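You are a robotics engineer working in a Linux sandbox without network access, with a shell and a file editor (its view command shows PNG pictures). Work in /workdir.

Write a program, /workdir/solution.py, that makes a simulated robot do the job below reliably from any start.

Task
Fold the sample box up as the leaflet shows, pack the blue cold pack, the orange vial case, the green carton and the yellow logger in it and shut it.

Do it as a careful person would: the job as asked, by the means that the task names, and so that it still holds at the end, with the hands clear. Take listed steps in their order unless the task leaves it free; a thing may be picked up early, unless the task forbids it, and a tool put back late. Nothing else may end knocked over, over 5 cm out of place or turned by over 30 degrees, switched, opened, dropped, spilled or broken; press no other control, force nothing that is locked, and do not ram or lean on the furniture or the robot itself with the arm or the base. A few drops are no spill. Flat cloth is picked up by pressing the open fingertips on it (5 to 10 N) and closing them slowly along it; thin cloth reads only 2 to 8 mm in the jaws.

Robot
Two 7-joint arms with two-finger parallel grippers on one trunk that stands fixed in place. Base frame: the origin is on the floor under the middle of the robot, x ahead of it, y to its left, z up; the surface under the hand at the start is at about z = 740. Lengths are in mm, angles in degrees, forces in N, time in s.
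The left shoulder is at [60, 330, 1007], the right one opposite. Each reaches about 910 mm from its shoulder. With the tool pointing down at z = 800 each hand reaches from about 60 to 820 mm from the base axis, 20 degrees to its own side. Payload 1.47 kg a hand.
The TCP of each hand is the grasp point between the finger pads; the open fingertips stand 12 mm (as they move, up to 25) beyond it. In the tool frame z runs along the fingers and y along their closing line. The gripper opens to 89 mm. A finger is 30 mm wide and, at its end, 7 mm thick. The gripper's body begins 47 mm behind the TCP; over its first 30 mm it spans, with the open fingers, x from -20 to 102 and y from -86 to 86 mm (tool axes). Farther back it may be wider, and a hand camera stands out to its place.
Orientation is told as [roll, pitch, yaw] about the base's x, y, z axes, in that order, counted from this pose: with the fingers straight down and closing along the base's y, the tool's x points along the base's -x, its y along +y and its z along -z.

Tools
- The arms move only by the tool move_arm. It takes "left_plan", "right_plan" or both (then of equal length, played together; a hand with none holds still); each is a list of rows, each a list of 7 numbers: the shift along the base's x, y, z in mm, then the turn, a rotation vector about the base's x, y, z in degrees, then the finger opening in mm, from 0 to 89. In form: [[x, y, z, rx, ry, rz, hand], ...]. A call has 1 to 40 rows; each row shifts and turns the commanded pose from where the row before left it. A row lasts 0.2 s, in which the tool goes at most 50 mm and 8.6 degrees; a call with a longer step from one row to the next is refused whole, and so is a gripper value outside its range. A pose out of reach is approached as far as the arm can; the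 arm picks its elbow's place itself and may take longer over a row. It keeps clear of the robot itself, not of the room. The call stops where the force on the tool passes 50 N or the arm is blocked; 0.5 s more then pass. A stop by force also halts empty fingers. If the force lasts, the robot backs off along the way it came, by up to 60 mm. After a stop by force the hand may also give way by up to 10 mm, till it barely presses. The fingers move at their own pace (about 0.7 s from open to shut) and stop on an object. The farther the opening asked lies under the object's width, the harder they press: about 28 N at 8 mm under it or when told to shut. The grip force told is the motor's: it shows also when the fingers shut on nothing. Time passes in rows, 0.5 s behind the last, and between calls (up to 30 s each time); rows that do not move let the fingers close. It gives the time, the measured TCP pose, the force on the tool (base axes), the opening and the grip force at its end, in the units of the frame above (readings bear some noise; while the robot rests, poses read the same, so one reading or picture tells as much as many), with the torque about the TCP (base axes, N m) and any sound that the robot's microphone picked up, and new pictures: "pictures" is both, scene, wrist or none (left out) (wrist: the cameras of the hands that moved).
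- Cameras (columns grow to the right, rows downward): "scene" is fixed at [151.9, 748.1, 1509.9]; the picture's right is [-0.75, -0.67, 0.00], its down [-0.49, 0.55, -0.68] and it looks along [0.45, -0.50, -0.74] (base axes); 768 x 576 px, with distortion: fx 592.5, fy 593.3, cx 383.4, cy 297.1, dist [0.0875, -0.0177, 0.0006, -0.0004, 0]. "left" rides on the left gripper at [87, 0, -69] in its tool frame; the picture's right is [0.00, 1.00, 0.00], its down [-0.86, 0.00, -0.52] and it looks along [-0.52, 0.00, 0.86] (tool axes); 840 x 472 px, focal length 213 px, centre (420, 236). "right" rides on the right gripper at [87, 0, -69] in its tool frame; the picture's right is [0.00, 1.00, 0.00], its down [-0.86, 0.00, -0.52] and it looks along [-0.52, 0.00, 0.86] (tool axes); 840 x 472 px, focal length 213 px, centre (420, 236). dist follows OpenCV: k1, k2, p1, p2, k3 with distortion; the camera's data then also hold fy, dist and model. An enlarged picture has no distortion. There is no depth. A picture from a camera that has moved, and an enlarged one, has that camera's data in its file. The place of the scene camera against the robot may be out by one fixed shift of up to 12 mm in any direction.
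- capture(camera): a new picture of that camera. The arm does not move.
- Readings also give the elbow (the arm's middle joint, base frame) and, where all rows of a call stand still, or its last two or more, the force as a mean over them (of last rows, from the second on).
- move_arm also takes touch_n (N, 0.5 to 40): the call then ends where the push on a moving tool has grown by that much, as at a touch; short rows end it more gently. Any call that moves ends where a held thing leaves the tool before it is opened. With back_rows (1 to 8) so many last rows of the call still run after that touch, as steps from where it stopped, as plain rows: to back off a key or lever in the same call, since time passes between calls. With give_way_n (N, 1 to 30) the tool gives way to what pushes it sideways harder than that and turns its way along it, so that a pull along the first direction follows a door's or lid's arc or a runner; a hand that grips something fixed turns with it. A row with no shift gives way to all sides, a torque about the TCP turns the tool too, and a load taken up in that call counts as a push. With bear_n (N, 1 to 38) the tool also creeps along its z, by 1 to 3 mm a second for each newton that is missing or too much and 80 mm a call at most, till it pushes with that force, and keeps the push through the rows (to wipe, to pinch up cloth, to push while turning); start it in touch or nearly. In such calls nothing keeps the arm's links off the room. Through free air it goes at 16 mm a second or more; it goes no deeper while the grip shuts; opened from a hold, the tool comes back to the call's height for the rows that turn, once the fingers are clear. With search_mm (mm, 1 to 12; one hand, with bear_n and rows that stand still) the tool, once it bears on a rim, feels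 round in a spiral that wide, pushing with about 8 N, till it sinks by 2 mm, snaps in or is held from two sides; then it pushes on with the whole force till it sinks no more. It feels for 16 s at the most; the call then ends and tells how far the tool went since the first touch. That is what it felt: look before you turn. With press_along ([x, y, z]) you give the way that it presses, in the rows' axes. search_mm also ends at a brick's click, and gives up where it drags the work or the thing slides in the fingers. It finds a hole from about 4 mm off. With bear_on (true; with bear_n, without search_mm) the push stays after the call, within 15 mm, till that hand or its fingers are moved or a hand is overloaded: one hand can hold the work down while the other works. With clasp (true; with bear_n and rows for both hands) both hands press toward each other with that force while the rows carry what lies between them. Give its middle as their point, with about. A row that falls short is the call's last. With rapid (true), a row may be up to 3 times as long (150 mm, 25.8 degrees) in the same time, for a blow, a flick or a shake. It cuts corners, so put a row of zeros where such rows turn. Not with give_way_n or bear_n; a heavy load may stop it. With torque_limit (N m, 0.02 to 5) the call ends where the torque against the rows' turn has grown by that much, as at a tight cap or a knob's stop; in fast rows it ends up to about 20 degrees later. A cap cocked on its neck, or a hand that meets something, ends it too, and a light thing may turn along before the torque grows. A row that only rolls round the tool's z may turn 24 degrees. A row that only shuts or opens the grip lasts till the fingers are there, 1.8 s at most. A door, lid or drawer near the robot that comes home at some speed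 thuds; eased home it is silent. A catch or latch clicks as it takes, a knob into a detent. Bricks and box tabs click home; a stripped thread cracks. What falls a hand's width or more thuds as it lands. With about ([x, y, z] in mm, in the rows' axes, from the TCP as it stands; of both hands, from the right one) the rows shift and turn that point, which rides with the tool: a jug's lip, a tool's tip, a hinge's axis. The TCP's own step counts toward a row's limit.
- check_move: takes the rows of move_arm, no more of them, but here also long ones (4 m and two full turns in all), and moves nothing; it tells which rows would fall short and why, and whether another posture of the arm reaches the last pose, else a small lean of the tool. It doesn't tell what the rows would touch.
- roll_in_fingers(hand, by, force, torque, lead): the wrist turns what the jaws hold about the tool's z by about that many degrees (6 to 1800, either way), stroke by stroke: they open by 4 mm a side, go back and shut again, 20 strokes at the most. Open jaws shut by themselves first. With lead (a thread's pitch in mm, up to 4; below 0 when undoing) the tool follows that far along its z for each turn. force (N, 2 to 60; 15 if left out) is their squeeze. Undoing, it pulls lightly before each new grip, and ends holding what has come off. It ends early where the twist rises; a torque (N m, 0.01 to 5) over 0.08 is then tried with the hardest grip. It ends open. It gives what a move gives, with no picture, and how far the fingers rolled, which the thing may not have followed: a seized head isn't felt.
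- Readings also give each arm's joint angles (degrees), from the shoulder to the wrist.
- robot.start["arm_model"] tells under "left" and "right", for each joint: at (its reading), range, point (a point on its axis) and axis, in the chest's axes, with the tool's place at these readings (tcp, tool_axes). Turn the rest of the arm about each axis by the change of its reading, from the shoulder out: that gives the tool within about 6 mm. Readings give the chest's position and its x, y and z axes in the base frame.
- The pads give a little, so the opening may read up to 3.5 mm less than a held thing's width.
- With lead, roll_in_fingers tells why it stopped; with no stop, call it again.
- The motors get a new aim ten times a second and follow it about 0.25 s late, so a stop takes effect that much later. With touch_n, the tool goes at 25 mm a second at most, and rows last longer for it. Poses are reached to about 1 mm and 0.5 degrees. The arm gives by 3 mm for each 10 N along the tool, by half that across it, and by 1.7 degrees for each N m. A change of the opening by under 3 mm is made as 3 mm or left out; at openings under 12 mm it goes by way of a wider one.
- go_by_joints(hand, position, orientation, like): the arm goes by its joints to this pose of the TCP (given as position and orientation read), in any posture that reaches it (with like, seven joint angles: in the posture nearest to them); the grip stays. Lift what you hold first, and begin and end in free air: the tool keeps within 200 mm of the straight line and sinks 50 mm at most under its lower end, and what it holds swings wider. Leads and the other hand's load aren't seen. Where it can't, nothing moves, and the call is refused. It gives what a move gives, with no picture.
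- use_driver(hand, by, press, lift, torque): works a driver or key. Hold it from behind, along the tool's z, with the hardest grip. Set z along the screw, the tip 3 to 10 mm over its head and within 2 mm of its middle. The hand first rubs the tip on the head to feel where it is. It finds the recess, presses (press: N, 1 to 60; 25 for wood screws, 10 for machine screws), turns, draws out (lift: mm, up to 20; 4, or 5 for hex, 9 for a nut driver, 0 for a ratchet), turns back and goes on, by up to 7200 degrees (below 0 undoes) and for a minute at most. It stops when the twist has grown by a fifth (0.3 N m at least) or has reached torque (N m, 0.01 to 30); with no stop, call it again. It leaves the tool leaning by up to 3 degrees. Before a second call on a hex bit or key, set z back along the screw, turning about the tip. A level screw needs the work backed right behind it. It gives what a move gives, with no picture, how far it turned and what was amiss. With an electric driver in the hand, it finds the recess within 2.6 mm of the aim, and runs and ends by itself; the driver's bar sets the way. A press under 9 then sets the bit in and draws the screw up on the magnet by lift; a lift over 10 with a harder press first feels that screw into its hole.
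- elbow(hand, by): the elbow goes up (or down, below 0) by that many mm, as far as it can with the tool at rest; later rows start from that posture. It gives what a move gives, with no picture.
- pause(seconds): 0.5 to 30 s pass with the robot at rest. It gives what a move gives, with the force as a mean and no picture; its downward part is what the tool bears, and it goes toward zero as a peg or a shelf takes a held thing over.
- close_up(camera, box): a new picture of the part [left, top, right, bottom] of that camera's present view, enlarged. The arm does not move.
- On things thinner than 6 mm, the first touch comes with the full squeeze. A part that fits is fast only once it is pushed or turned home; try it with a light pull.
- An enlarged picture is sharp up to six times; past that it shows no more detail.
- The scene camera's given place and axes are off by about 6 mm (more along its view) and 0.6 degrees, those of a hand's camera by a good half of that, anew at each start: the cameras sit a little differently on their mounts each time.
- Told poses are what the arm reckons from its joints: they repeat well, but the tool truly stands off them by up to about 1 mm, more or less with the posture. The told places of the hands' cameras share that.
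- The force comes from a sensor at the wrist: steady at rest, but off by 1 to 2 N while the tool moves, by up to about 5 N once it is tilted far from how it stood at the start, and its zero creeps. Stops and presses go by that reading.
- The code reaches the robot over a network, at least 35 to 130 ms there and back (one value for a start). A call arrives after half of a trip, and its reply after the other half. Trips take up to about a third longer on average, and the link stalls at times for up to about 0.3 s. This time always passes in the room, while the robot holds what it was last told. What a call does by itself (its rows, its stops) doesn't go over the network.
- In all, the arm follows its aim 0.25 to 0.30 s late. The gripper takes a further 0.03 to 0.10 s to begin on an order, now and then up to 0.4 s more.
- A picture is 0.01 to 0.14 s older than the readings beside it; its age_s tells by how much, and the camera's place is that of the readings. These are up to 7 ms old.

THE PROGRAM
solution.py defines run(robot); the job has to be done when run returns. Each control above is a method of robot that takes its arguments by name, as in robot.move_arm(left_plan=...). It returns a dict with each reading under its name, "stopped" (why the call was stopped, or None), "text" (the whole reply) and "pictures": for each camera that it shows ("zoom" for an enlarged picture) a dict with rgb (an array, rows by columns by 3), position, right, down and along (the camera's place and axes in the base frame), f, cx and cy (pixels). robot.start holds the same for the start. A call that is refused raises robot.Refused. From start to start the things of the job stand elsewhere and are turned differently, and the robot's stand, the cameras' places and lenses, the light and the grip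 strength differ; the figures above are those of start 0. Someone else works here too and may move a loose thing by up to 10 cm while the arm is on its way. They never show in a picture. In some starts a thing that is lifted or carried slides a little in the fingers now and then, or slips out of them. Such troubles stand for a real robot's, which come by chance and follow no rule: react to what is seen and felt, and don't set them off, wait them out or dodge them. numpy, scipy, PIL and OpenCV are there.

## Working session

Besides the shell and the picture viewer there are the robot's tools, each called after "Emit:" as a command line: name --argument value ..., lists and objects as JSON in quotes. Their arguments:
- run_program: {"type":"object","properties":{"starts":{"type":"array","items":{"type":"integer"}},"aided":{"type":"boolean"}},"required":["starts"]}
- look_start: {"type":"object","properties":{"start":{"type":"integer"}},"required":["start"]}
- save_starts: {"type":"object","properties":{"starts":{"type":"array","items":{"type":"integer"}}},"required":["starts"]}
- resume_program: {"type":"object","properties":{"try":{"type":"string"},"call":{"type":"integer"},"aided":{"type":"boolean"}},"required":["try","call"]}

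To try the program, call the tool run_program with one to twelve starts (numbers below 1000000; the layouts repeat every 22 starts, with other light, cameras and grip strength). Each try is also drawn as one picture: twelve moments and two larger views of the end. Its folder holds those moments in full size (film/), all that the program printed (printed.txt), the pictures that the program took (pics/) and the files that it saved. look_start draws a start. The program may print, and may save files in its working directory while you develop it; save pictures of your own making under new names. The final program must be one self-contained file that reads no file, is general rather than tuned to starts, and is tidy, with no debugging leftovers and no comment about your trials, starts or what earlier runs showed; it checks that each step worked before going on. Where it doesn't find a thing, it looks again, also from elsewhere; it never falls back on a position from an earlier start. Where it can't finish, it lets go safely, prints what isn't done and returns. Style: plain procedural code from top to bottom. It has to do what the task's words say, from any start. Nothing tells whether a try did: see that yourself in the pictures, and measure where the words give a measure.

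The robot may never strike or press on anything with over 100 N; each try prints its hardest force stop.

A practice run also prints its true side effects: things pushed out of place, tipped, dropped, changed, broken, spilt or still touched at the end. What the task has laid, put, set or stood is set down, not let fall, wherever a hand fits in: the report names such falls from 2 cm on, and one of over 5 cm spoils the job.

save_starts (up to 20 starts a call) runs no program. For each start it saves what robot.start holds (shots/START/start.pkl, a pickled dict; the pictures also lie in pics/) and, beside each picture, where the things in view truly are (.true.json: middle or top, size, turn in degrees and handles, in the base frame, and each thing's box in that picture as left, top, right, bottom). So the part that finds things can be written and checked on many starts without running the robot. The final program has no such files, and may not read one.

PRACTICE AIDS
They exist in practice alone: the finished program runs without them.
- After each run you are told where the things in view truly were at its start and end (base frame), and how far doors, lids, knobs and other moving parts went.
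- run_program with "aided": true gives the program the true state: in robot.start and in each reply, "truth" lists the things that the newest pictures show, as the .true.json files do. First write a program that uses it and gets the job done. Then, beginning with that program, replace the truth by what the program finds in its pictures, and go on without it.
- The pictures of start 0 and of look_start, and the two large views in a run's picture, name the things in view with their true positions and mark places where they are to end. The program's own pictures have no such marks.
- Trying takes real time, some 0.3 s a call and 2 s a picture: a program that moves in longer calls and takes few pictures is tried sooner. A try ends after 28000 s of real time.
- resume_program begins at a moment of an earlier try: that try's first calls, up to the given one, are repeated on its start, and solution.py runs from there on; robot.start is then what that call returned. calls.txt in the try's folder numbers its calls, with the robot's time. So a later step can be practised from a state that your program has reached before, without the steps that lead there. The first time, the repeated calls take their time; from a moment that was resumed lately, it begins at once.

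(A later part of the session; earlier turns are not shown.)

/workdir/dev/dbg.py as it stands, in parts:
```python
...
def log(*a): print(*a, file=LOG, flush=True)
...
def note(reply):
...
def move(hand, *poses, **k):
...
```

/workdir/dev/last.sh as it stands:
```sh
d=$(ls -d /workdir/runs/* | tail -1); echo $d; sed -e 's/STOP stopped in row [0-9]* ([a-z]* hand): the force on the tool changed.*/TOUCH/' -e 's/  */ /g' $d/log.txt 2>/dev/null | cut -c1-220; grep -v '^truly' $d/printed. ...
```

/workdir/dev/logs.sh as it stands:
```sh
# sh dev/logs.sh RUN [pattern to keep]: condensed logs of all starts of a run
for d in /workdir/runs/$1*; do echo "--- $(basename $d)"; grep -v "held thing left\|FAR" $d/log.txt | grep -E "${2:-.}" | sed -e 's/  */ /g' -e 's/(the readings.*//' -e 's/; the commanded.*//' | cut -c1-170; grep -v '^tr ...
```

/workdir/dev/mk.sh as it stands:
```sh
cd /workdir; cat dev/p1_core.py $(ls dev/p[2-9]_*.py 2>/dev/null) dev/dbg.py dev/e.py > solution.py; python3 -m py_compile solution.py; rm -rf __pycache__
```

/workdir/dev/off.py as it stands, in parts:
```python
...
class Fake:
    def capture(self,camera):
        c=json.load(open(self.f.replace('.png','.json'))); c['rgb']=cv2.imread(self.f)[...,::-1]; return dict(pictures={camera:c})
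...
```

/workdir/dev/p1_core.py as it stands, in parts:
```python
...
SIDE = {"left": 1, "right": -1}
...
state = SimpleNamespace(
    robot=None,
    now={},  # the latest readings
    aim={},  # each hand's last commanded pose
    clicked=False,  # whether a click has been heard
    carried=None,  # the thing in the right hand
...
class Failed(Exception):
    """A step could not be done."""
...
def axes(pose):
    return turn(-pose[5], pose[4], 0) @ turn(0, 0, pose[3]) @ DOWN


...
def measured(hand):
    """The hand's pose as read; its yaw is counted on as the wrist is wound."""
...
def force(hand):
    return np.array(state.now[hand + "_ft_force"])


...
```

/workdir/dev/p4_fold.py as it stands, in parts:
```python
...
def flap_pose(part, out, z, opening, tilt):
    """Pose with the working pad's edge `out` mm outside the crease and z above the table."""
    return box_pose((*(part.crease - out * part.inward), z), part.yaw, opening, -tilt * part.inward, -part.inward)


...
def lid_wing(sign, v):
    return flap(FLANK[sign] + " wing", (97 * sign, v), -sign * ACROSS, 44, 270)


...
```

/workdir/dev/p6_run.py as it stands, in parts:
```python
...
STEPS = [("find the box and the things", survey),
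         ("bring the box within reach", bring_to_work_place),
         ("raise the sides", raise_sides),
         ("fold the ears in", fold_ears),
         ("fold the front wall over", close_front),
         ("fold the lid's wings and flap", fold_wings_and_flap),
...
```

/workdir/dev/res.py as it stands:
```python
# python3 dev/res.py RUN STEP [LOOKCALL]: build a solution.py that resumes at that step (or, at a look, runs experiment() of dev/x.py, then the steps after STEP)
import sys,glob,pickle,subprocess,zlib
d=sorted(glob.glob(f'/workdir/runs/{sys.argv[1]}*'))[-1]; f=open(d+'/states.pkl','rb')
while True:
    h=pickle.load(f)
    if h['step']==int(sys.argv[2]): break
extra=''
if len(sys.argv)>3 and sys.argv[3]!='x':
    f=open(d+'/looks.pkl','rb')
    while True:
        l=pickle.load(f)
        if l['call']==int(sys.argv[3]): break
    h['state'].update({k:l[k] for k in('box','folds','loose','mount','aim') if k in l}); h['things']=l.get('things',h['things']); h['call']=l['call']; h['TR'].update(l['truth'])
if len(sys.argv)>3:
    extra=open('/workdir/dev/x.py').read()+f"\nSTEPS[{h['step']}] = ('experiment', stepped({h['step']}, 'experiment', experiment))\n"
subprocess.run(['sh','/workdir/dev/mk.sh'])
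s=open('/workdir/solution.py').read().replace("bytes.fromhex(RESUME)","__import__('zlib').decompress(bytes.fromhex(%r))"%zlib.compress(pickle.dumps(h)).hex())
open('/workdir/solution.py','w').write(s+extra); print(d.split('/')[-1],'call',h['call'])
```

```bash
cd /workdir && sh dev/logs.sh 084_start138 | tail -75; echo; sh dev/logs.sh 084_start135 | sed -n 1,60p
```

```text
--- 084_start138
#16 t37 == 0 box[602.1 101.3 -8.6] 
 sight#18 y [ 841.3 -251.4 28.3] err[1.3 0.6 0.3 0. ] true uv[ 288. -314.] z0..18 tilt0
 sight#29 b [ 829.8 -141.8 28. ] err[1.8 1.2 0. 0. ] true uv[ 260. -208.] z0..20 tilt0
 look#40 r ok n275/280 a[0 0] err[1.7 1.8 0.1] 
#43 t87 hold r tip[ -0.1 -49.4 8.8] F[-6.9 -5.3 28.5] g0 
 look#45 l ok n238/250 a[0 0] err[0.5 1.4 0.2] 
 look#47 l ok n240/252 a[0 0] err[0.3 1.2 0.1] 
 pry0 NS #50 out50.7 z-0.8 push6.7 up-2.7 ['-0']
 pry0 NS #54 out31.5 z28.5 push12.9 up-3.2 ['31']
#55 t106 pry NS l tip[-127.9 21.3 32.8] F[0.1 0.1 0.1] g89 NS10
#57 t112 push_up NS l tip[-87.9 20.1 40.9] F[-3.4 0.6 0.7] g30 NS83
 look#64 l ok n209/219 a[0 0] err[ 1.2 1.4 -0. ] NS50/50
#64 t123 == 1 box[569.2 216.4 -0. ] 
 look#66 r ok n270/275 a[0 0] err[ 2. 1.4 -0. ] NS51/50
#69 t131 hold r tip[ -0.2 -50.6 8.9] F[-6.7 -5.6 26.4] g0 NS50
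#72 t141 push_up NS l tip[-53.2 19.7 22.9] F[-11.7 2.6 16.7] g32 NbE-35 NfE-35 NS149
 look#76 l ok n187/206 a[0 0] err[ 0.4 1. -0.2] NbE-37/-36 NfE-16/-36 NS95/93
 look#78 l ok n210/265 a[0 0] err[ 0.8 0.4 -0.1] NbE-35/-36 NfE-37/-36 NS95/93
 pry0 FS #81 out51.6 z1.8 push7.4 up0.3 ['2']
 pry0 FS #83 out35.9 z36.6 push8.8 up-2.7 ['42']
#84 t168 pry FS l tip[127.1 19.3 32.4] F[-0. 0.2 0. ] g89 NbE-36 NfE-36 NS93 FS17
#86 t176 push_up FS l tip[56.7 20. 25.2] F[ 4.6 0.2 13.1] g30 NbE-36 NfE-36 NS93 FbE-16 FfE-16 FS142
 look#90 l ok n217/240 a[0 0] err[0. 1.1 0.2] FbE-12/-12 FfE-13/-12 FS88/87 NbE-36/-36 NfE-37/-36 NS95/93
#90 t190 == 2 box[569. 217.1 0.6] NbE-36 NfE-36 NS93 FbE-12 FfE-12 FS87
 look#92 l ok n236/257 a[0 0] err[0.4 2.2 0.2] FbE-12/-12 FfE-13/-12 FS88/87 NbE-36/-36 NfE-37/-36 NS94/93
 look#98 l ok n217/247 a[0 0] err[ 0.4 1.3 -0.1] FbE89/91 FfE-13/-12 FS88/86 NbE-36/-36 NfE-37/-36 NS94/93
 look#104 l ok n213/250 a[0 0] err[0.1 2.1 0.1] FbE89/91 FfE-13/-12 FS88/86 NbE90/92 NfE-36/-36 NS91/89
 look#107 l ok n264/293 a[0 0] err[0.4 2.3 0.2] FfE-13/-12 FS88/86 NfE-36/-36 NS91/89
#110 t233 hold l tip[ 0.1 58.2 4.8] F[-12.2 -0.1 33.8] g0 NbE92 NfE-36 NS89 FbE91 FfE-12 FS86
 look#112 r ok n219/251 a[0 0] err[1.3 2.2 0.1] FfE-12/-12 FS87/86 NfE-35/-36 NS92/89
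 look#118 r ok n209/247 a[0 0] err[1.3 1.4 0.1] FfE90/91 FS88/87 NfE-35/-36 NS92/89
 look#124 r ok n186/236 a[0 0] err[0.6 2.2 0.1] FfE89/91 FS88/87 NfE90/91 NS91/89
#124 t264 == 3 box[571.6 215.2 0.1] 
 look#126 r ok n165/210 a[0 0] err[0.1 1.5 0.1] FS87/87 NS92/89
 pry0 f #129 out111.5 z0.7 push8.2 up-4.4 ['-0']
 pry0 f #133 out63.8 z67.3 push0.0 up0.1 ['0']
 look#136 r ok n170/211 a[0 0] err[-0.5 0.3 0.2] FS87/87 f-0/0 NS92/89
 pry1 f #139 out109.6 z0.6 push7.8 up-5.3 ['-0']
 pry1 f #143 out64.9 z66.2 push3.8 up-1.0 ['22']
#144 t297 pry f r tip[ -0.5 -140.6 68.2] F[0.9 0.4 0.1] g88 f5 inner5 NbE92 NfE91 NS89 FbE91 FfE91 FS87 top13
#146 t302 push_up f r tip[ 0.3 -65. 100. ] F[-0.4 -1.6 0.3] g30 f74 inner12 NbE92 NfE91 NS89 FbE91 FfE91 FS87 top25
 look#150 r ok n194/239 a[0 0] err[-0.1 0. -0.1] FS87/87 f48/42 NS92/89 top13/14
#161 t333 roll_inner_wall f r tip[ -0.2 -78. 8.1] F[ 0.1 -0.3 -0.2] g22 f90 inner100 NbE92 NfE90 NS90 FbE91 FfE90 FS89 top79
 SOUND 163 heard: click, click
 look#174 r ok n288/336 a[0 0] err[ 0.7 1. -0.1] 
#174 t353 == 4 box[570.7 216. 1. ] 
 look#180 r ok n330/376 a[0 0] err[0.3 1.1 0.3] 
 look#182 r ok n191/206 a[0 0] err[2.5 1.8 0.4] 
#185 t371 hold r tip[ 0.5 168.3 8.9] F[-3.9 -3.7 23.6] g0 f90 inner89 NbE92 NfE90 NS90 FbE91 FfE90 FS89 top90
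 look#187 l ok n272/278 a[0 0] err[0.2 2.5 0.4] 
 pry0 NW #190 out44.2 z-0.8 push7.3 up-1.6 ['-1']
 pry0 NW #194 out30.4 z24.0 push14.8 up-4.3 ['32']
#195 t387 pry NW l tip[-118.4 215.1 27.7] F[-0.1 0.3 0. ] g89 f90 inner89 NbE92 NfE90 NW11 NS90 FbE91 FfE90 FS89 top90
#197 t395 push_up NW l tip[-52.2 243.7 10.5] F[-1.4 -0.8 4.2] g30 f90 inner89 NbE92 NfE90 NW167 NS90 FbE91 FfE90 FS89 top90
 look#201 l ok n173/203 a[0 0] err[-0.1 3. -0.2] NW102/100
 look#203 l ok n246/257 a[0 0] err[ 1. 2.4 -0.1] NW102/100
 STOP 204 stopped in row 1 (right hand): the force on the tool passed its limit at 90 N 
FAILED glide:204 < travel:215 < approach:522 < pry:997 < fold_wings_and_flap:1265 the left arm was stopped on its way
Stopped: the left arm was stopped on its way. Not done: fold the lid's wings and flap; raise the back wall; pack the things; shut the lid.

--- 084_start135
#16 t38 == 0 box[503.4 208. 8.4] 
 look#18 r ok n271/274 a[0 0] err[-1.6 -0.5 -0. ] 
#21 t49 hold r tip[ 0.1 -49.1 8.3] F[-6.5 -5.6 27.9] g0 
 look#23 l ok n237/251 a[0 0] err[-0.1 -0.7 0. ] 
 look#25 l ok n241/255 a[0 0] err[ 0.1 -0.4 -0. ] 
 pry0 NS #28 out51.6 z0.1 push8.0 up-6.7 ['-0']
 pry0 NS #32 out32.7 z29.4 push13.2 up-4.3 ['32']
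#33 t69 pry NS l tip[-128.6 19.5 33.3] F[-0.1 0.2 0. ] g89 NS11
#35 t74 push_up NS l tip[-88.3 19.4 40.5] F[-3.7 0.1 1.4] g30 NS84
 look#42 l ok n233/246 a[0 0] err[ 0.3 -0.1 0.2] NS50/49
#42 t85 == 1 box[544.3 236.9 0.2] 
 look#44 r ok n266/273 a[0 0] err[-1. 0.4 0.2] NS49/49
#47 t94 hold r tip[ -0.4 -49.4 8.5] F[-5.7 -4. 27.3] g0 NS49
#50 t104 push_up NS l tip[-51.6 20.4 23.6] F[-10.1 2.4 16.8] g32 NbE-32 NfE-32 NS148
 look#54 l ok n214/227 a[0 0] err[ 0.5 -0.4 0.1] NbE-34/-33 NfE-24/-33 NS93/92
 look#56 l ok n281/298 a[0 0] err[ 1. -0.6 0.2] NbE-33 NfE-35/-33 NS94/92
 pry0 FS #59 out51.3 z2.6 push6.8 up0.7 ['3']
 pry0 FS #63 out33.9 z37.6 push8.6 up-2.6 ['45']
#64 t135 pry FS l tip[124.7 19.5 33.7] F[-0.3 -0.1 0.2] g89 NbE-33 NfE-33 NS92 FS19
#66 t143 push_up FS l tip[57.5 19. 24.7] F[ 4.5 -0.4 11.8] g32 NbE-33 NfE-33 NS92 FbE-15 FfE-15 FS142
 look#70 l ok n224/240 a[0 0] err[ 1. -0.6 0. ] FbE-10/-11 FfE-11/-11 FS87/86 NbE-33/-33 NfE-34/-33 NS93/92
#70 t158 == 2 box[544. 238.4 1.1] NbE-33 NfE-33 NS92 FbE-11 FfE-11 FS86
 look#72 l ok n281/295 a[0 0] err[ 0.7 -0.3 -0. ] FbE-10/-11 FfE-12/-11 FS87/86 NbE-34/-33 NfE-35/-33 NS93/92
 look#78 l ok n261/286 a[0 0] err[-0. -0.1 0. ] FbE90/91 FfE-12/-11 FS87/86 NbE-33/-33 NfE-35/-33 NS93/92
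 look#84 l ok n235/273 a[0 0] err[ 0.3 0.7 -0. ] FbE89/91 FfE-12/-11 FS87/86 NbE90/92 NfE-34/-33 NS90/89
 look#87 l ok n286/322 a[0 0] err[ 0.1 0.4 -0.2] FfE-11/-11 FS87/86 NfE-33 NS90/89
#90 t203 hold l tip[ 0.2 58.1 4.6] F[-11.8 -1.6 33.7] g0 NbE92 NfE-33 NS89 FbE91 FfE-11 FS86
 look#92 r ok n237/244 a[0 0] err[-0.8 0.6 -0.2] FfE-11/-11 FS87/86 NfE-33 NS90/89
 look#98 r ok n226/238 a[0 0] err[-0.7 0.1 -0.2] FfE89/90 FS88/87 NfE-33 NS90/89
 look#104 r ok n198/228 a[0 0] err[-0.4 -0. -0.3] FfE89/90 FS88/87 NfE90/91 NS90/88
#104 t235 == 3 box[547.6 237. 0.8] 
 look#106 r ok n172/213 a[0 0] err[-1.3 -0.1 -0.1] FS87/87 NS91/88
 pry0 f #109 out109.5 z0.7 push5.9 up-4.9 ['-0']
 pry0 f #113 out62.6 z66.2 push0.2 up0.0 ['-0']
 look#116 r ok n158/212 a[0 0] err[-0.4 0.4 0.1] FS87/87 f4/-0 NS91/88
 pry1 f #119 out108.0 z0.8 push4.7 up-5.1 ['-0']
 pry1 f #123 out63.0 z65.9 push2.8 up-0.8 ['24']
#124 t270 pry f r tip[ -0.9 -138.9 68.5] F[ 0.1 0.1 -0.2] g89 f6 inner5 NbE92 NfE90 NS88 FbE91 FfE90 FS87 top14
#126 t275 push_up f r tip[ 0.2 -65.2 99.9] F[-0.5 -1.6 0.3] g30 f74 inner11 NbE92 NfE90 NS88 FbE91 FfE90 FS87 top26
 look#130 r ok n196/240 a[0 0] err[-1. -1.1 -0. ] FS87/87 f41/41 NS91/88 top23/15
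#144 t312 roll_inner_wall f r tip[ 0.1 -77.9 7.3] F[0.1 0.3 0.1] g22 f90 inner99 NbE92 NfE90 NS90 FbE91 FfE90 FS90 top80
 SOUND 145 heard: click, click
 look#157 r ok n330/349 a[0 0] err[-0.9 -0. -0.1] 
#157 t333 == 4 box[549.1 239. 1. ] 
 look#163 r ok n344/373 a[0 0] err[-0.8 0.1 -0.1] 
 look#165 r ok n189/204 a[0 0] err[-1.3 0.8 0. ] 
#168 t351 hold r tip[ -0.5 168.1 8.4] F[-2.4 -1.4 22.7] g0 f90 inner87 NbE92 NfE90 NS90 FbE91 FfE90 FS90 top92
 look#170 l ok n275/281 a[0 0] err[-0.1 0.9 -0.1] 
 pry0 NW #173 out44.2 z0.4 push10.0 up-6.4 ['-0']
 pry0 NW #177 out30.7 z23.6 push14.9 up-4.0 ['31']
#178 t368 pry NW l tip[-119.3 215.6 27.4] F[-0. 0.3 0.4] g89 f90 inner87 NbE92 NfE90 NW11 NS90 FbE91 FfE90 FS90 top92
#180 t376 push_up NW l tip[-51.5 243.9 11.4] F[-0.6 -1.3 4.4] g30 f90 inner87 NbE92 NfE90 NW167 NS90 FbE91 FfE90 FS90 top92
 look#184 l ok n187/212 a[0 0] err[0.1 2.2 0. ] NW101/100
 look#186 l ok n258/277 a[0 0] err[ 0.2 1.9 -0.2] NW101/100
 pry0 FW #189 out42.8 z2.8 push6.8 up0.3 ['3']
 pry0 FW #193 out26.9 z31.2 push8.9 up-2.6 ['43']
#194 t405 pry FW l tip[115.6 214.9 27.7] F[-0.1 0.2 0.3] g89 f90 inner87 NbE92 NfE90 NW100 NS90 FbE91 FfE90 FW18 FS90 top92
#196 t413 push_up FW l tip[ 54.1 244.8 11.7] F[0.2 0.2 4.9] g31 f90 inner87 NbE92 NfE90 NW100 NS90 FbE91 FfE90 FW163 FS90 top92
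 look#200 l ok n168/201 a[0 0] err[ 0.3 1.7 -0.1] FW99/98 NW102/100
```

View /workdir/runs/084_start138/film.png

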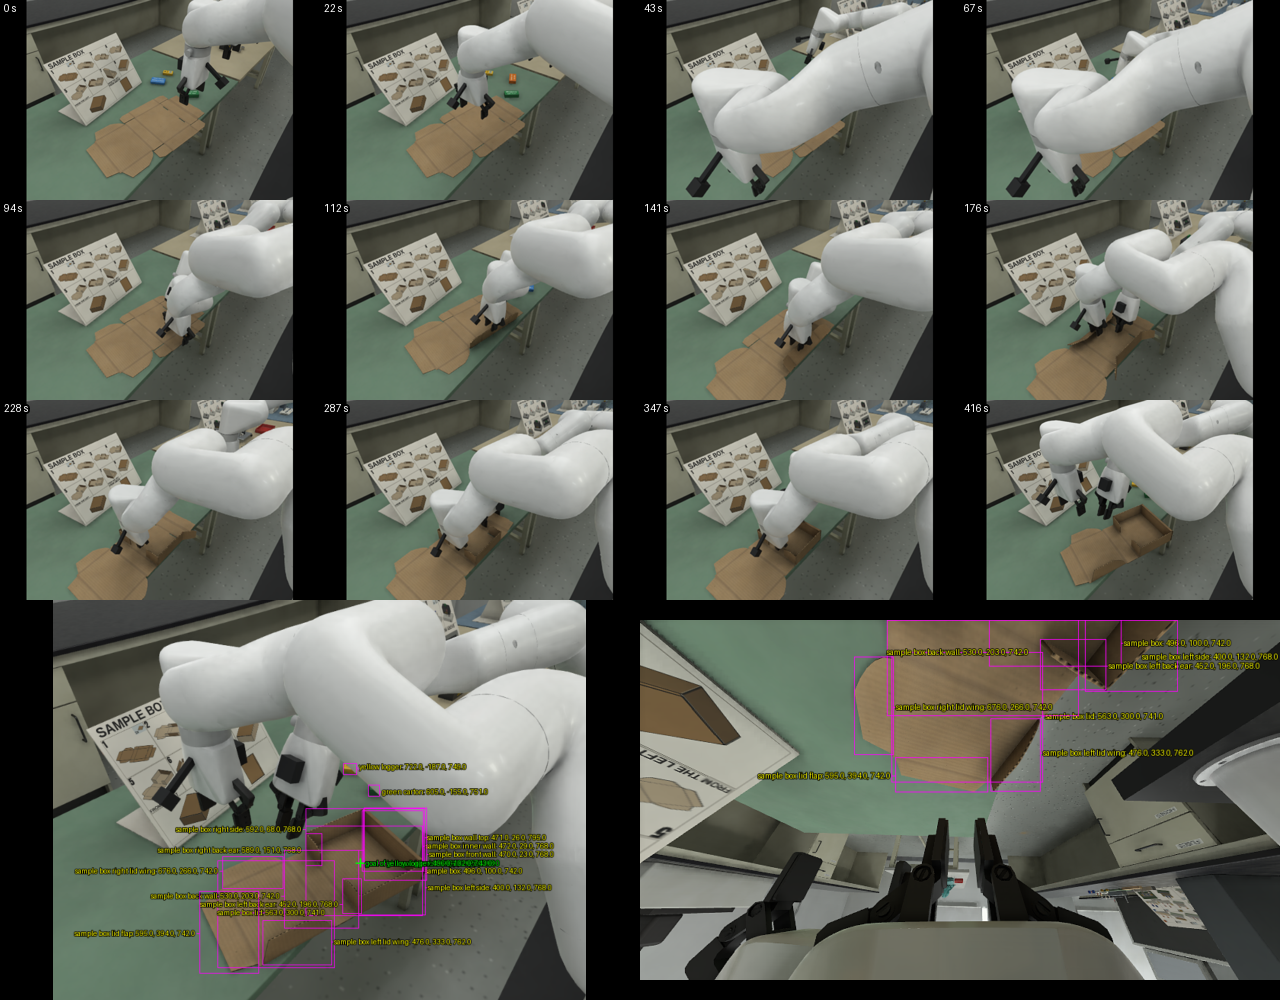

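```bash
cd /workdir && ls runs/084_start138 runs/084_start138/film; sed -n 198,215p runs/084_start138/calls.txt | cut -c1-400; echo; grep -n -i "stop" runs/081_start138/calls.txt | cut -c1-220 | head -30; head -c 600 runs/081_start138/printed.txt
```

```text
runs/084_start138:
calls.txt
film
film.png
log.txt
looks.pkl
pics
printed.txt
solution.py
states.pkl

runs/084_start138/film:
00_0s.png
01_22s.png
02_43s.png
03_67s.png
04_94s.png
05_112s.png
06_141s.png
07_176s.png
08_228s.png
09_287s.png
10_347s.png
11_416s.png
198 403.8 s pause
199 407.1 s move_arm
200 408.3 s move_arm
201 408.4 s capture
202 409.9 s move_arm
203 409.9 s capture
204 410.8 s move_arm
205 411.6 s move_arm
206 413.0 s move_arm
207 413.9 s move_arm
208 416.3 s move_arm

Stopped: the green carton was not found. Not done: pack the things; shut the lid.
```

```bash
cd /workdir && cat > dev/x.py <<'EOF'
def dump(tag):
    n = state.now
    log(tag, 't', n['t'])
    for h in SIDE:
        log('  ', h, measured(h), 'F', force(h), 'T', np.array(n[h + '_torque']), 'J', np.array(n[h + '_joint angles']), 'elbow', np.array(n[h + '_elbow']), 'wrist', measured(h)[:3] - 272 * axes(measured(h))[:, 2])
def experiment():
    dump('start')
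    note(state.robot.capture(camera='scene'))
    part = lid_wing(1, 215)
    goal = flap_pose(part, part.length + 6, 6, 89, 3)
    log('goal', goal)
    for pose in np.linspace(measured('left'), goal, 12)[1:]:
        why = move('left', pose, still=2)
        dump(str(why))
        if why: break
    note(state.robot.capture(camera='scene'))
    raise Failed('end')
EOF
python3 dev/res.py 084_start138 5 203
```

```text
084_start138 call 203
```

Emit:
resume_program --try "084_start138" --call 203 --aided true

```text
start 138: the program ran to its end; ended at 415 s after 7 calls; force stops 1, the hardest at 90 N; side effects: none; picture: runs/085_start138/film.png
truly, at the start (base frame, mm): sample box middle [602.0, 100.0, 741.0], turned -9.0 degrees; blue cold pack middle [828.0, -143.0, 750.0], turned 28.0 degrees; sample box inside top [602.0, 102.0, 743.0], turned -9.0 degrees; orange vial case middle [685.0, -290.0, 751.0], turned -59.0 degrees; green carton middle [605.0, -155.0, 751.0], turned -139.0 degrees; yellow logger middle [840.0, -252.0, 749.0], turned 118.0 degrees; sample box left side middle [475.0, 119.0, 741.0], turned to 0.0 degrees (shut 90.0, open 0.0); sample box left back ear middle [491.0, 226.0, 741.0], turned to 0.0 degrees (shut 90.0, open 0.0); sample box left front ear middle [459.0, 13.0, 741.0], turned to -0.0 degrees (shut 90.0, open 0.0); sample box back wall middle [618.0, 207.0, 741.0], turned to -0.0 degrees (shut 90.0, open 0.0); sample box front wall middle [585.0, -7.0, 741.0], turned to -0.0 degrees (shut 90.0, open 0.0); sample box inner wall middle [576.0, -66.0, 741.0], turned to -0.0 degrees (shut 90.0, open 0.0); sample box left lid wing middle [518.0, 330.0, 741.0], turned to 0.0 degrees (shut 90.0,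 open 0.0); sample box wall top middle [581.0, -37.0, 741.0], turned to -0.0 degrees (shut 90.0, open 0.0); sample box lid middle [634.0, 309.0, 741.0], turned to 0.0 degrees (shut 90.0, open 0.0); sample box right side middle [728.0, 80.0, 741.0], turned to 0.0 degrees (shut 90.0, open 0.0)
truly, at the end (base frame, mm): sample box middle [496.0, 100.0, 742.0], turned -19.0 degrees; sample box inside top [496.0, 102.0, 743.0], turned -19.0 degrees; green carton middle [605.0, -155.0, 751.0], turned -139.0 degrees; yellow logger middle [722.0, -187.0, 749.0], turned 119.0 degrees; sample box right back ear middle [589.0, 151.0, 768.0], turned to 90.5 degrees (shut 90.0, open 0.0); sample box lid middle [563.0, 300.0, 741.0], turned to -0.0 degrees (shut 90.0, open 0.0); sample box back wall middle [530.0, 203.0, 742.0], turned to -0.0 degrees (shut 90.0, open 0.0); sample box left back ear middle [452.0, 196.0, 768.0], turned to 91.6 degrees (shut 90.0, open 0.0); sample box right lid wing middle [676.0, 266.0, 742.0], turned to 1.2 degrees (shut 90.0, open 0.0); sample box left lid wing middle [476.0, 333.0, 762.0], turned to 100.0 degrees (shut 90.0, open 0.0); sample box lid flap middle [595.0, 394.0, 742.0], turned to 0.8 degrees (shut 90.0, open 0.0); sample box right side middle [592.0, 68.0, 768.0], turned to 89.3 degrees (shut 90.0, open 0.0); sample box left side middle [400.0, 132.0, 768.0], turned to 90.2 degrees (shut 90.0, open 0.0); sample box wall top middle [471.0, 26.0, 795.0], turned to 90.2 degrees (shut 90.0, open 0.0); sample box inner wall middle [472.0, 29.0, 768.0], turned to 89.1 degrees (shut 90.0, open 0.0); sample box front wall middle [470.0, 22.0, 768.0], turned to 89.5 degrees (shut 90.0, open 0.0)
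truly, parts that move: sample box left side turns from 90 (shut) to 0 (open) degrees: 0 at the start, 0 to 157.1 on the way, 90.2 at the end; sample box left back ear turns from 90 (shut) to 0 (open) degrees: 0 at the start, -66.1 to 158.7 on the way, 91.6 at the end; sample box left front ear turns from 90 (shut) to 0 (open) degrees: -0 at the start, -66.1 to 159.3 on the way, 89.6 at the end; sample box back wall turns from 90 (shut) to 0 (open) degrees: -0 at the start, -0.3 to 0.2 on the way, -0 at the end; sample box front wall turns from 90 (shut) to 0 (open) degrees: -0 at the start, -0 to 90.6 on the way, 89.5 at the end; sample box inner wall turns from 90 (shut) to 0 (open) degrees: -0 at the start, -0 to 109 on the way, 89.1 at the end; sample box left lid wing turns from 90 (shut) to 0 (open) degrees: 0 at the start, -1.4 to 167.8 on the way, 100 at the end; sample box wall top turns from 90 (shut) to 0 (open) degrees: -0 at the start, -0 to 98.3 on the way, 90.2 at the end
Stopped: end. Not done: experiment; raise the back wall; pack the things; shut the lid.
```

```bash
cd /workdir && cat runs/085_start138/log.txt | cut -c1-260; ls runs/085_start138/pics
```

```text
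start t 409.9
   left [656.7 307.7 845.5 269.    2.8  -0.3  89. ] F [ 0.  -0.1 -0.1] T [0. 0. 0.] J [ 4.3 33.7 -2.7 90.1  1.5 59.1 90.3] elbow [ 266.1  317.1 1222. ] wrist [ 670.   306.  1117.2]
   right [ 554.6  250.6  771.3 -269.5   -1.8  -26.7    0. ] F [ 3.5  0.4 30. ] T [-0.1 -0.1  0. ] J [ 42.9  61.    5.7  63.9  21.   36.6 119.4] elbow [ 263.1 -134.9 1103.8] wrist [ 546.3  128.3 1014.1]
goal [657.4 308.5 760.3 269.1   3.   -0.   89. ]
    STOP 205 stopped in row 2 (right hand): the force on the tool passed its limit at 90 N (the readings are from after the stop); the commanded pose is 
stopped in row 2 (right hand): the force on the tool passed its limit at 90 N (the readings are from after the stop); the commanded pose is now the measured one t 410.8
   left [657.6 308.8 846.5 269.1   2.7  -0.3  89. ] F [ 0.3  0.2 -0.3] T [ 0.  0. -0.] J [ 4.3 33.6 -2.8 90.2  1.5 59.  90.2] elbow [ 264.9  317.1 1222. ] wrist [ 670.4  307.2 1118.2]
   right [ 553.5  251.   772.3 -269.4   -1.4  -26.4    0. ] F [-1.3 -0.4  2.9] T [-0.1  0.  -0. ] J [ 43.   60.9   5.6  63.6  20.9  37.4 119.6] elbow [ 262.  -133.9 1104.1] wrist [ 547.1  130.  1015.8]
FAILED experiment:1607 end
243_left.json
243_left.png
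244_scene.json
244_scene.png
246_scene.json
246_scene.png
```

```bash
cd /workdir && python3 -c "
from PIL import Image
a=[Image.open('runs/085_start138/pics/'+n) for n in ('244_scene.png','246_scene.png')]
m=Image.new('RGB',(768*2,576))
for i,x in enumerate(a): m.paste(x,(768*i,0))
m.save('tmp/a.png')
"; cat runs/085_start138/calls.txt | tail -12
```

```text
199 407.1 s move_arm
200 408.3 s move_arm
201 408.4 s capture
202 409.9 s move_arm
203 409.9 s capture
204 410.0 s capture
205 410.8 s move_arm
206 410.9 s capture
207 411.7 s move_arm
208 413.0 s move_arm
209 414.0 s move_arm
210 415.4 s move_arm
```

View /workdir/tmp/a.png

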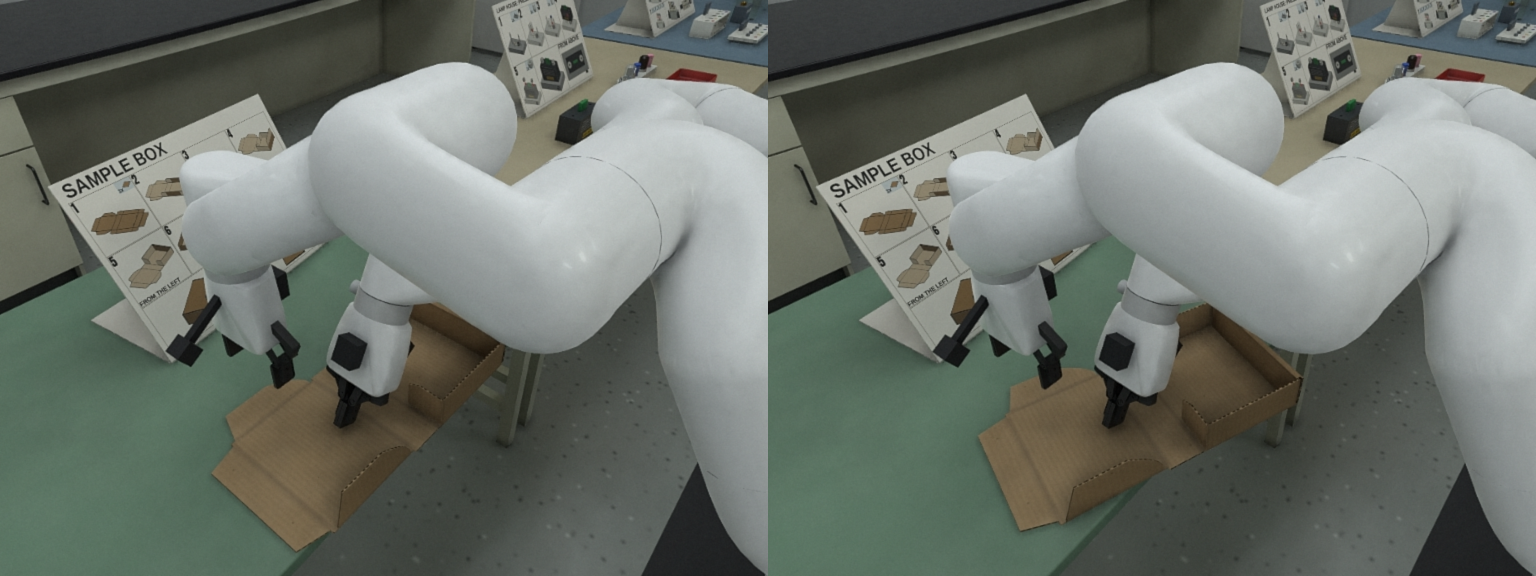

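```bash
cd /workdir && cat runs/082_start135/log.txt | cut -c1-200 | tail -22; echo; cat runs/083_start135/log.txt | cut -c1-200 | tail -22; ls runs/081_start138/pics | grep png | tr '\n' ' '; echo; sed -n '195,292p' runs/081_start138/calls.txt | tr '\n' ';'
```

```text
000_left.png 000_right.png 000_scene.png 007_left.png 009_left.png 012_left.png 016_right.png 018_right.png 021_right.png 025_right.png 033_right.png 036_right.png 038_right.png 040_right.png 054_right.png 068_right.png 075_left.png 077_left.png 089_left.png 109_left.png 111_right.png 124_left.png 126_left.png 143_left.png 145_left.png 152_left.png 159_left.png 163_left.png 168_right.png 175_right.png 182_right.png 184_right.png 195_right.png 211_right.png 239_right.png 245_right.png 247_right.png 253_left.png 268_left.png 270_left.png 281_left.png 296_left.png 298_left.png 312_left.png 315_right.png 320_left.png 334_right.png 336_right.png 338_right.png 346_right.png 353_right.png 355_right.png 358_right.png 366_right.png 373_right.png 375_right.png 377_right.png 386_right.png 393_right.png 395_right.png 397_right.png 399_right.png 401_right.png 404_right.png 406_right.png 408_right.png 410_right.png 412_right.png 414_right.png 
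195 377.6 s move_arm;196 379.4 s move_arm;197 380.3 s move_arm;198 383.7 s move_arm;199 384.9 s move_arm;200 385.0 s capture;201 386.9 s move_arm;202 388.0 s move_arm;203 390.0 s move_arm;204 391.2 s move_arm;205 392.7 s move_arm;206 392.8 s capture;207 396.5 s move_arm;208 396.6 s capture;209 398.1 s move_arm;210 401.0 s move_arm;211 402.4 s move_arm;212 404.0 s move_arm;213 404.0 s capture;214 405.4 s move_arm;215 407.1 s move_arm;216 409.9 s move_arm;217 411.5 s move_arm;218 412.8 s move_arm;219 414.2 s move_arm;220 417.6 s move_arm;221 419.0 s move_arm;222 420.2 s move_arm;223 426.9 s move_arm;224 435.5 s pause;225 438.3 s move_arm;226 439.5 s move_arm;227 439.6 s capture;228 440.9 s move_arm;229 441.0 s capture;230 442.5 s move_arm;231 443.5 s move_arm;232 445.9 s move_arm;233 447.2 s move_arm;234 448.6 s move_arm;235 450.4 s move_arm;236 452.2 s move_arm;237 454.0 s move_arm;238 455.2 s move_arm;239 455.3 s capture;240 458.1 s move_arm;241 459.8 s move_arm;242 462.4 s move_arm;243 463.8 s move_arm;244 465.2 s move_arm;245 466.6 s move_arm;246 469.9 s move_arm;247 471.3 s move_arm;248 472.5 s move_arm;249 479.3 s move_arm;250 487.8 s pause;251 490.4 s move_arm;252 492.2 s move_arm;253 492.2 s capture;254 496.2 s move_arm;255 496.2 s capture;256 497.8 s move_arm;257 498.7 s move_arm;258 501.1 s move_arm;259 502.7 s move_arm;260 504.1 s move_arm;261 507.4 s move_arm;262 508.8 s move_arm;263 510.0 s move_arm;264 515.2 s move_arm;265 518.8 s pause;266 520.9 s move_arm;267 522.5 s move_arm;268 522.5 s capture;269 526.7 s move_arm;270 529.7 s move_arm;271 529.7 s capture;272 531.1 s move_arm;273 532.3 s move_arm;274 537.0 s move_arm;275 537.1 s capture;276 538.6 s move_arm;277 539.8 s move_arm;278 544.4 s move_arm;279 550.0 s pause;280 552.4 s move_arm;281 553.3 s move_arm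;282 554.5 s move_arm;283 555.5 s move_arm;284 556.4 s move_arm;285 558.6 s move_arm;286 560.8 s move_arm;287 565.6 s move_arm;288 565.7 s capture;289 566.8 s move_arm;290 566.8 s capture;291 569.6 s move_arm;292 569.7 s capture;cat: runs/082_start135/log.txt: No such file or directory
cat: runs/083_start135/log.txt: No such file or directory
```

View /workdir/runs/081_start135/film.png

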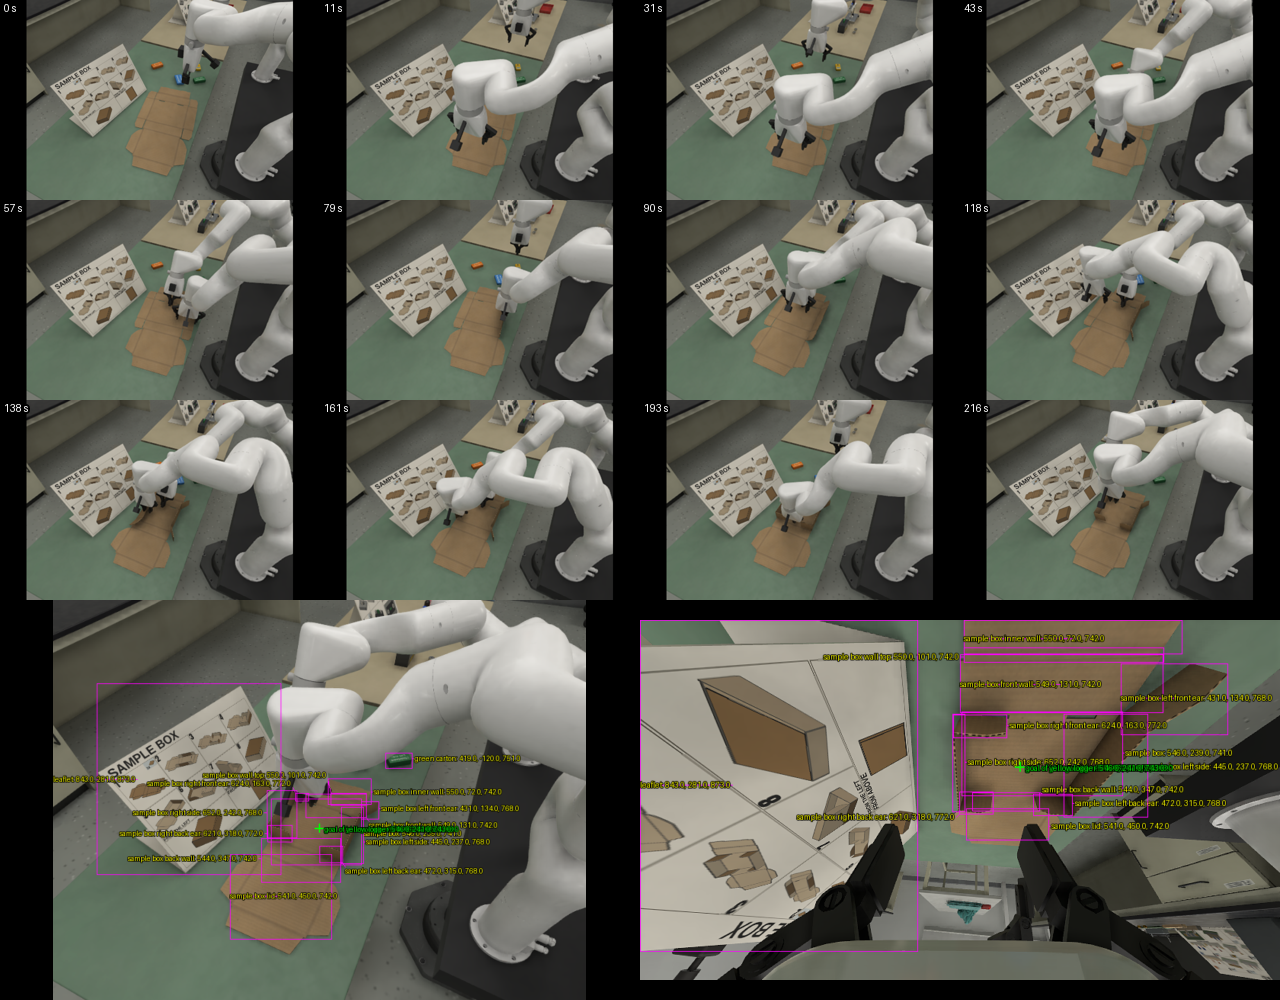

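```bash
cd /workdir && python3 -c "
from PIL import Image, ImageDraw
names=['247_right','253_left','270_left','281_left','296_left','298_left','312_left','315_right','320_left']
m=Image.new('RGB',(560*3,315*3))
for i,n in enumerate(names):
    x=Image.open('runs/081_start138/pics/'+n+'.png').resize((560,315)); ImageDraw.Draw(x).text((5,5),n,fill='red'); m.paste(x,(560*(i%3),315*(i//3)))
m.save('tmp/a.png')
"; grep -h "== 2" runs/07[14]*/log.txt runs/084*/log.txt | sed 's/.*\] //' | sort | uniq -c | head -40; sed -n '55,96p' runs/081_start135/calls.txt | tr '\n' ';'
```

```text
     12 
      1 NbE-27 NfE-27 NS91 FbE-13 FfE-13 FS87
      1 NbE-33 NfE-33 NS92 FbE-11 FfE-11 FS86
      2 NbE-35 NfE-35 NS93 FbE-13 FfE-13 FS87
      1 NbE-36 NfE-36 NS93 FbE-10 FfE-10 FS86
      2 NbE-36 NfE-36 NS93 FbE-12 FfE-12 FS86
      1 NbE-36 NfE-36 NS93 FbE-12 FfE-12 FS87
      1 NbE-36 NfE-36 NS93 FbE-13 FfE-13 FS87
      2 NbE-37 NfE-37 NS93 FbE-13 FfE-13 FS87
      3 NbE-38 NfE-38 NS94 FbE-13 FfE-13 FS87
55 118.3 s move_arm;56 118.4 s capture;57 120.0 s move_arm;58 121.0 s move_arm;59 123.9 s move_arm;60 125.5 s move_arm;61 129.0 s move_arm;62 130.4 s move_arm;63 131.7 s move_arm;64 138.3 s move_arm;65 148.9 s pause;66 151.4 s move_arm;67 152.8 s move_arm;68 152.8 s capture;69 154.0 s move_arm;70 154.1 s capture;71 156.2 s move_arm;72 161.4 s move_arm;73 165.0 s pause;74 166.7 s move_arm;75 168.1 s move_arm;76 168.2 s capture;77 170.2 s move_arm;78 175.4 s move_arm;79 179.0 s pause;80 180.6 s move_arm;81 182.7 s move_arm;82 182.8 s capture;83 186.0 s move_arm;84 187.0 s move_arm;85 187.1 s capture;86 189.4 s move_arm;87 192.8 s move_arm;88 194.3 s move_arm;89 197.5 s move_arm;90 197.6 s capture;91 200.3 s move_arm;92 205.7 s move_arm;93 209.3 s pause;94 210.4 s move_arm;95 211.4 s move_arm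;96 212.9 s move_arm;
```

View /workdir/tmp/a.png

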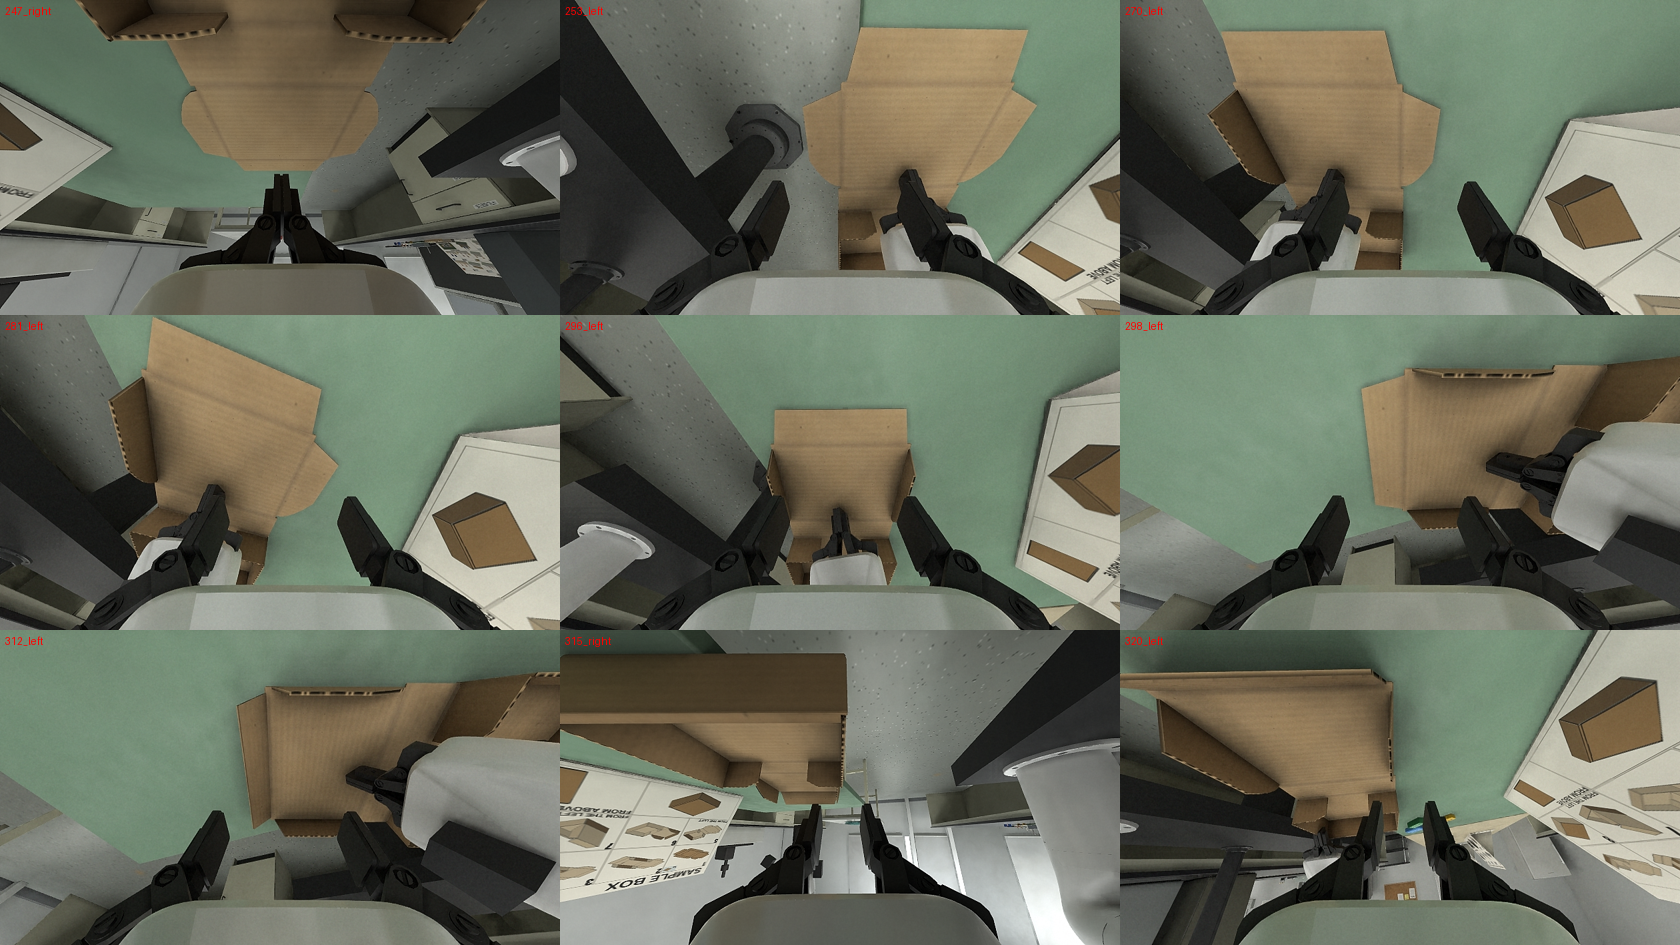

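```bash
cd /workdir
grep -h "STOP" runs/0[5-8]*/log.txt | sed -e 's/.*STOP [0-9]* //' -e 's/row [0-9]*/row N/' -e 's/[0-9.]\+/N/g' | cut -c1-110 | sort | uniq -c | sort -rn | head -12; grep -h SOUND runs/07[14]*/log.txt | sed 's/SOUND [0-9]*//' | sort | uniq -c
cat > solution.py <<'EOF'
def run(robot):
    for cam in ('left', 'right'):
        r = robot.capture(camera=cam)
        print(cam, [(t['name'][11:], round(t['now'], 1)) for t in r.get('truth', []) if 'now' in t and abs(t['now']) > 0.6], [t['centre'] for t in r.get('truth', []) if t['name'] in ('sample box', 'leaflet')])
    print({k: v for k, v in robot.start.items() if k.endswith(('position', 'force', 'orientation'))})
    robot.capture(camera='scene')
EOF
```

```text
     74 stopped in row N (right hand): the held thing left the tool; the commanded pose is now the measured one
     11 stopped in row N (left hand): the held thing left the tool; the commanded pose is now the measured one
      2 stopped in row N (right hand): the force on the tool passed its limit at N N (the readings are from after the 
      1 stopped in row N (right hand): the arm was blocked; the commanded pose is now the measured one
     23      heard: click, click
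```

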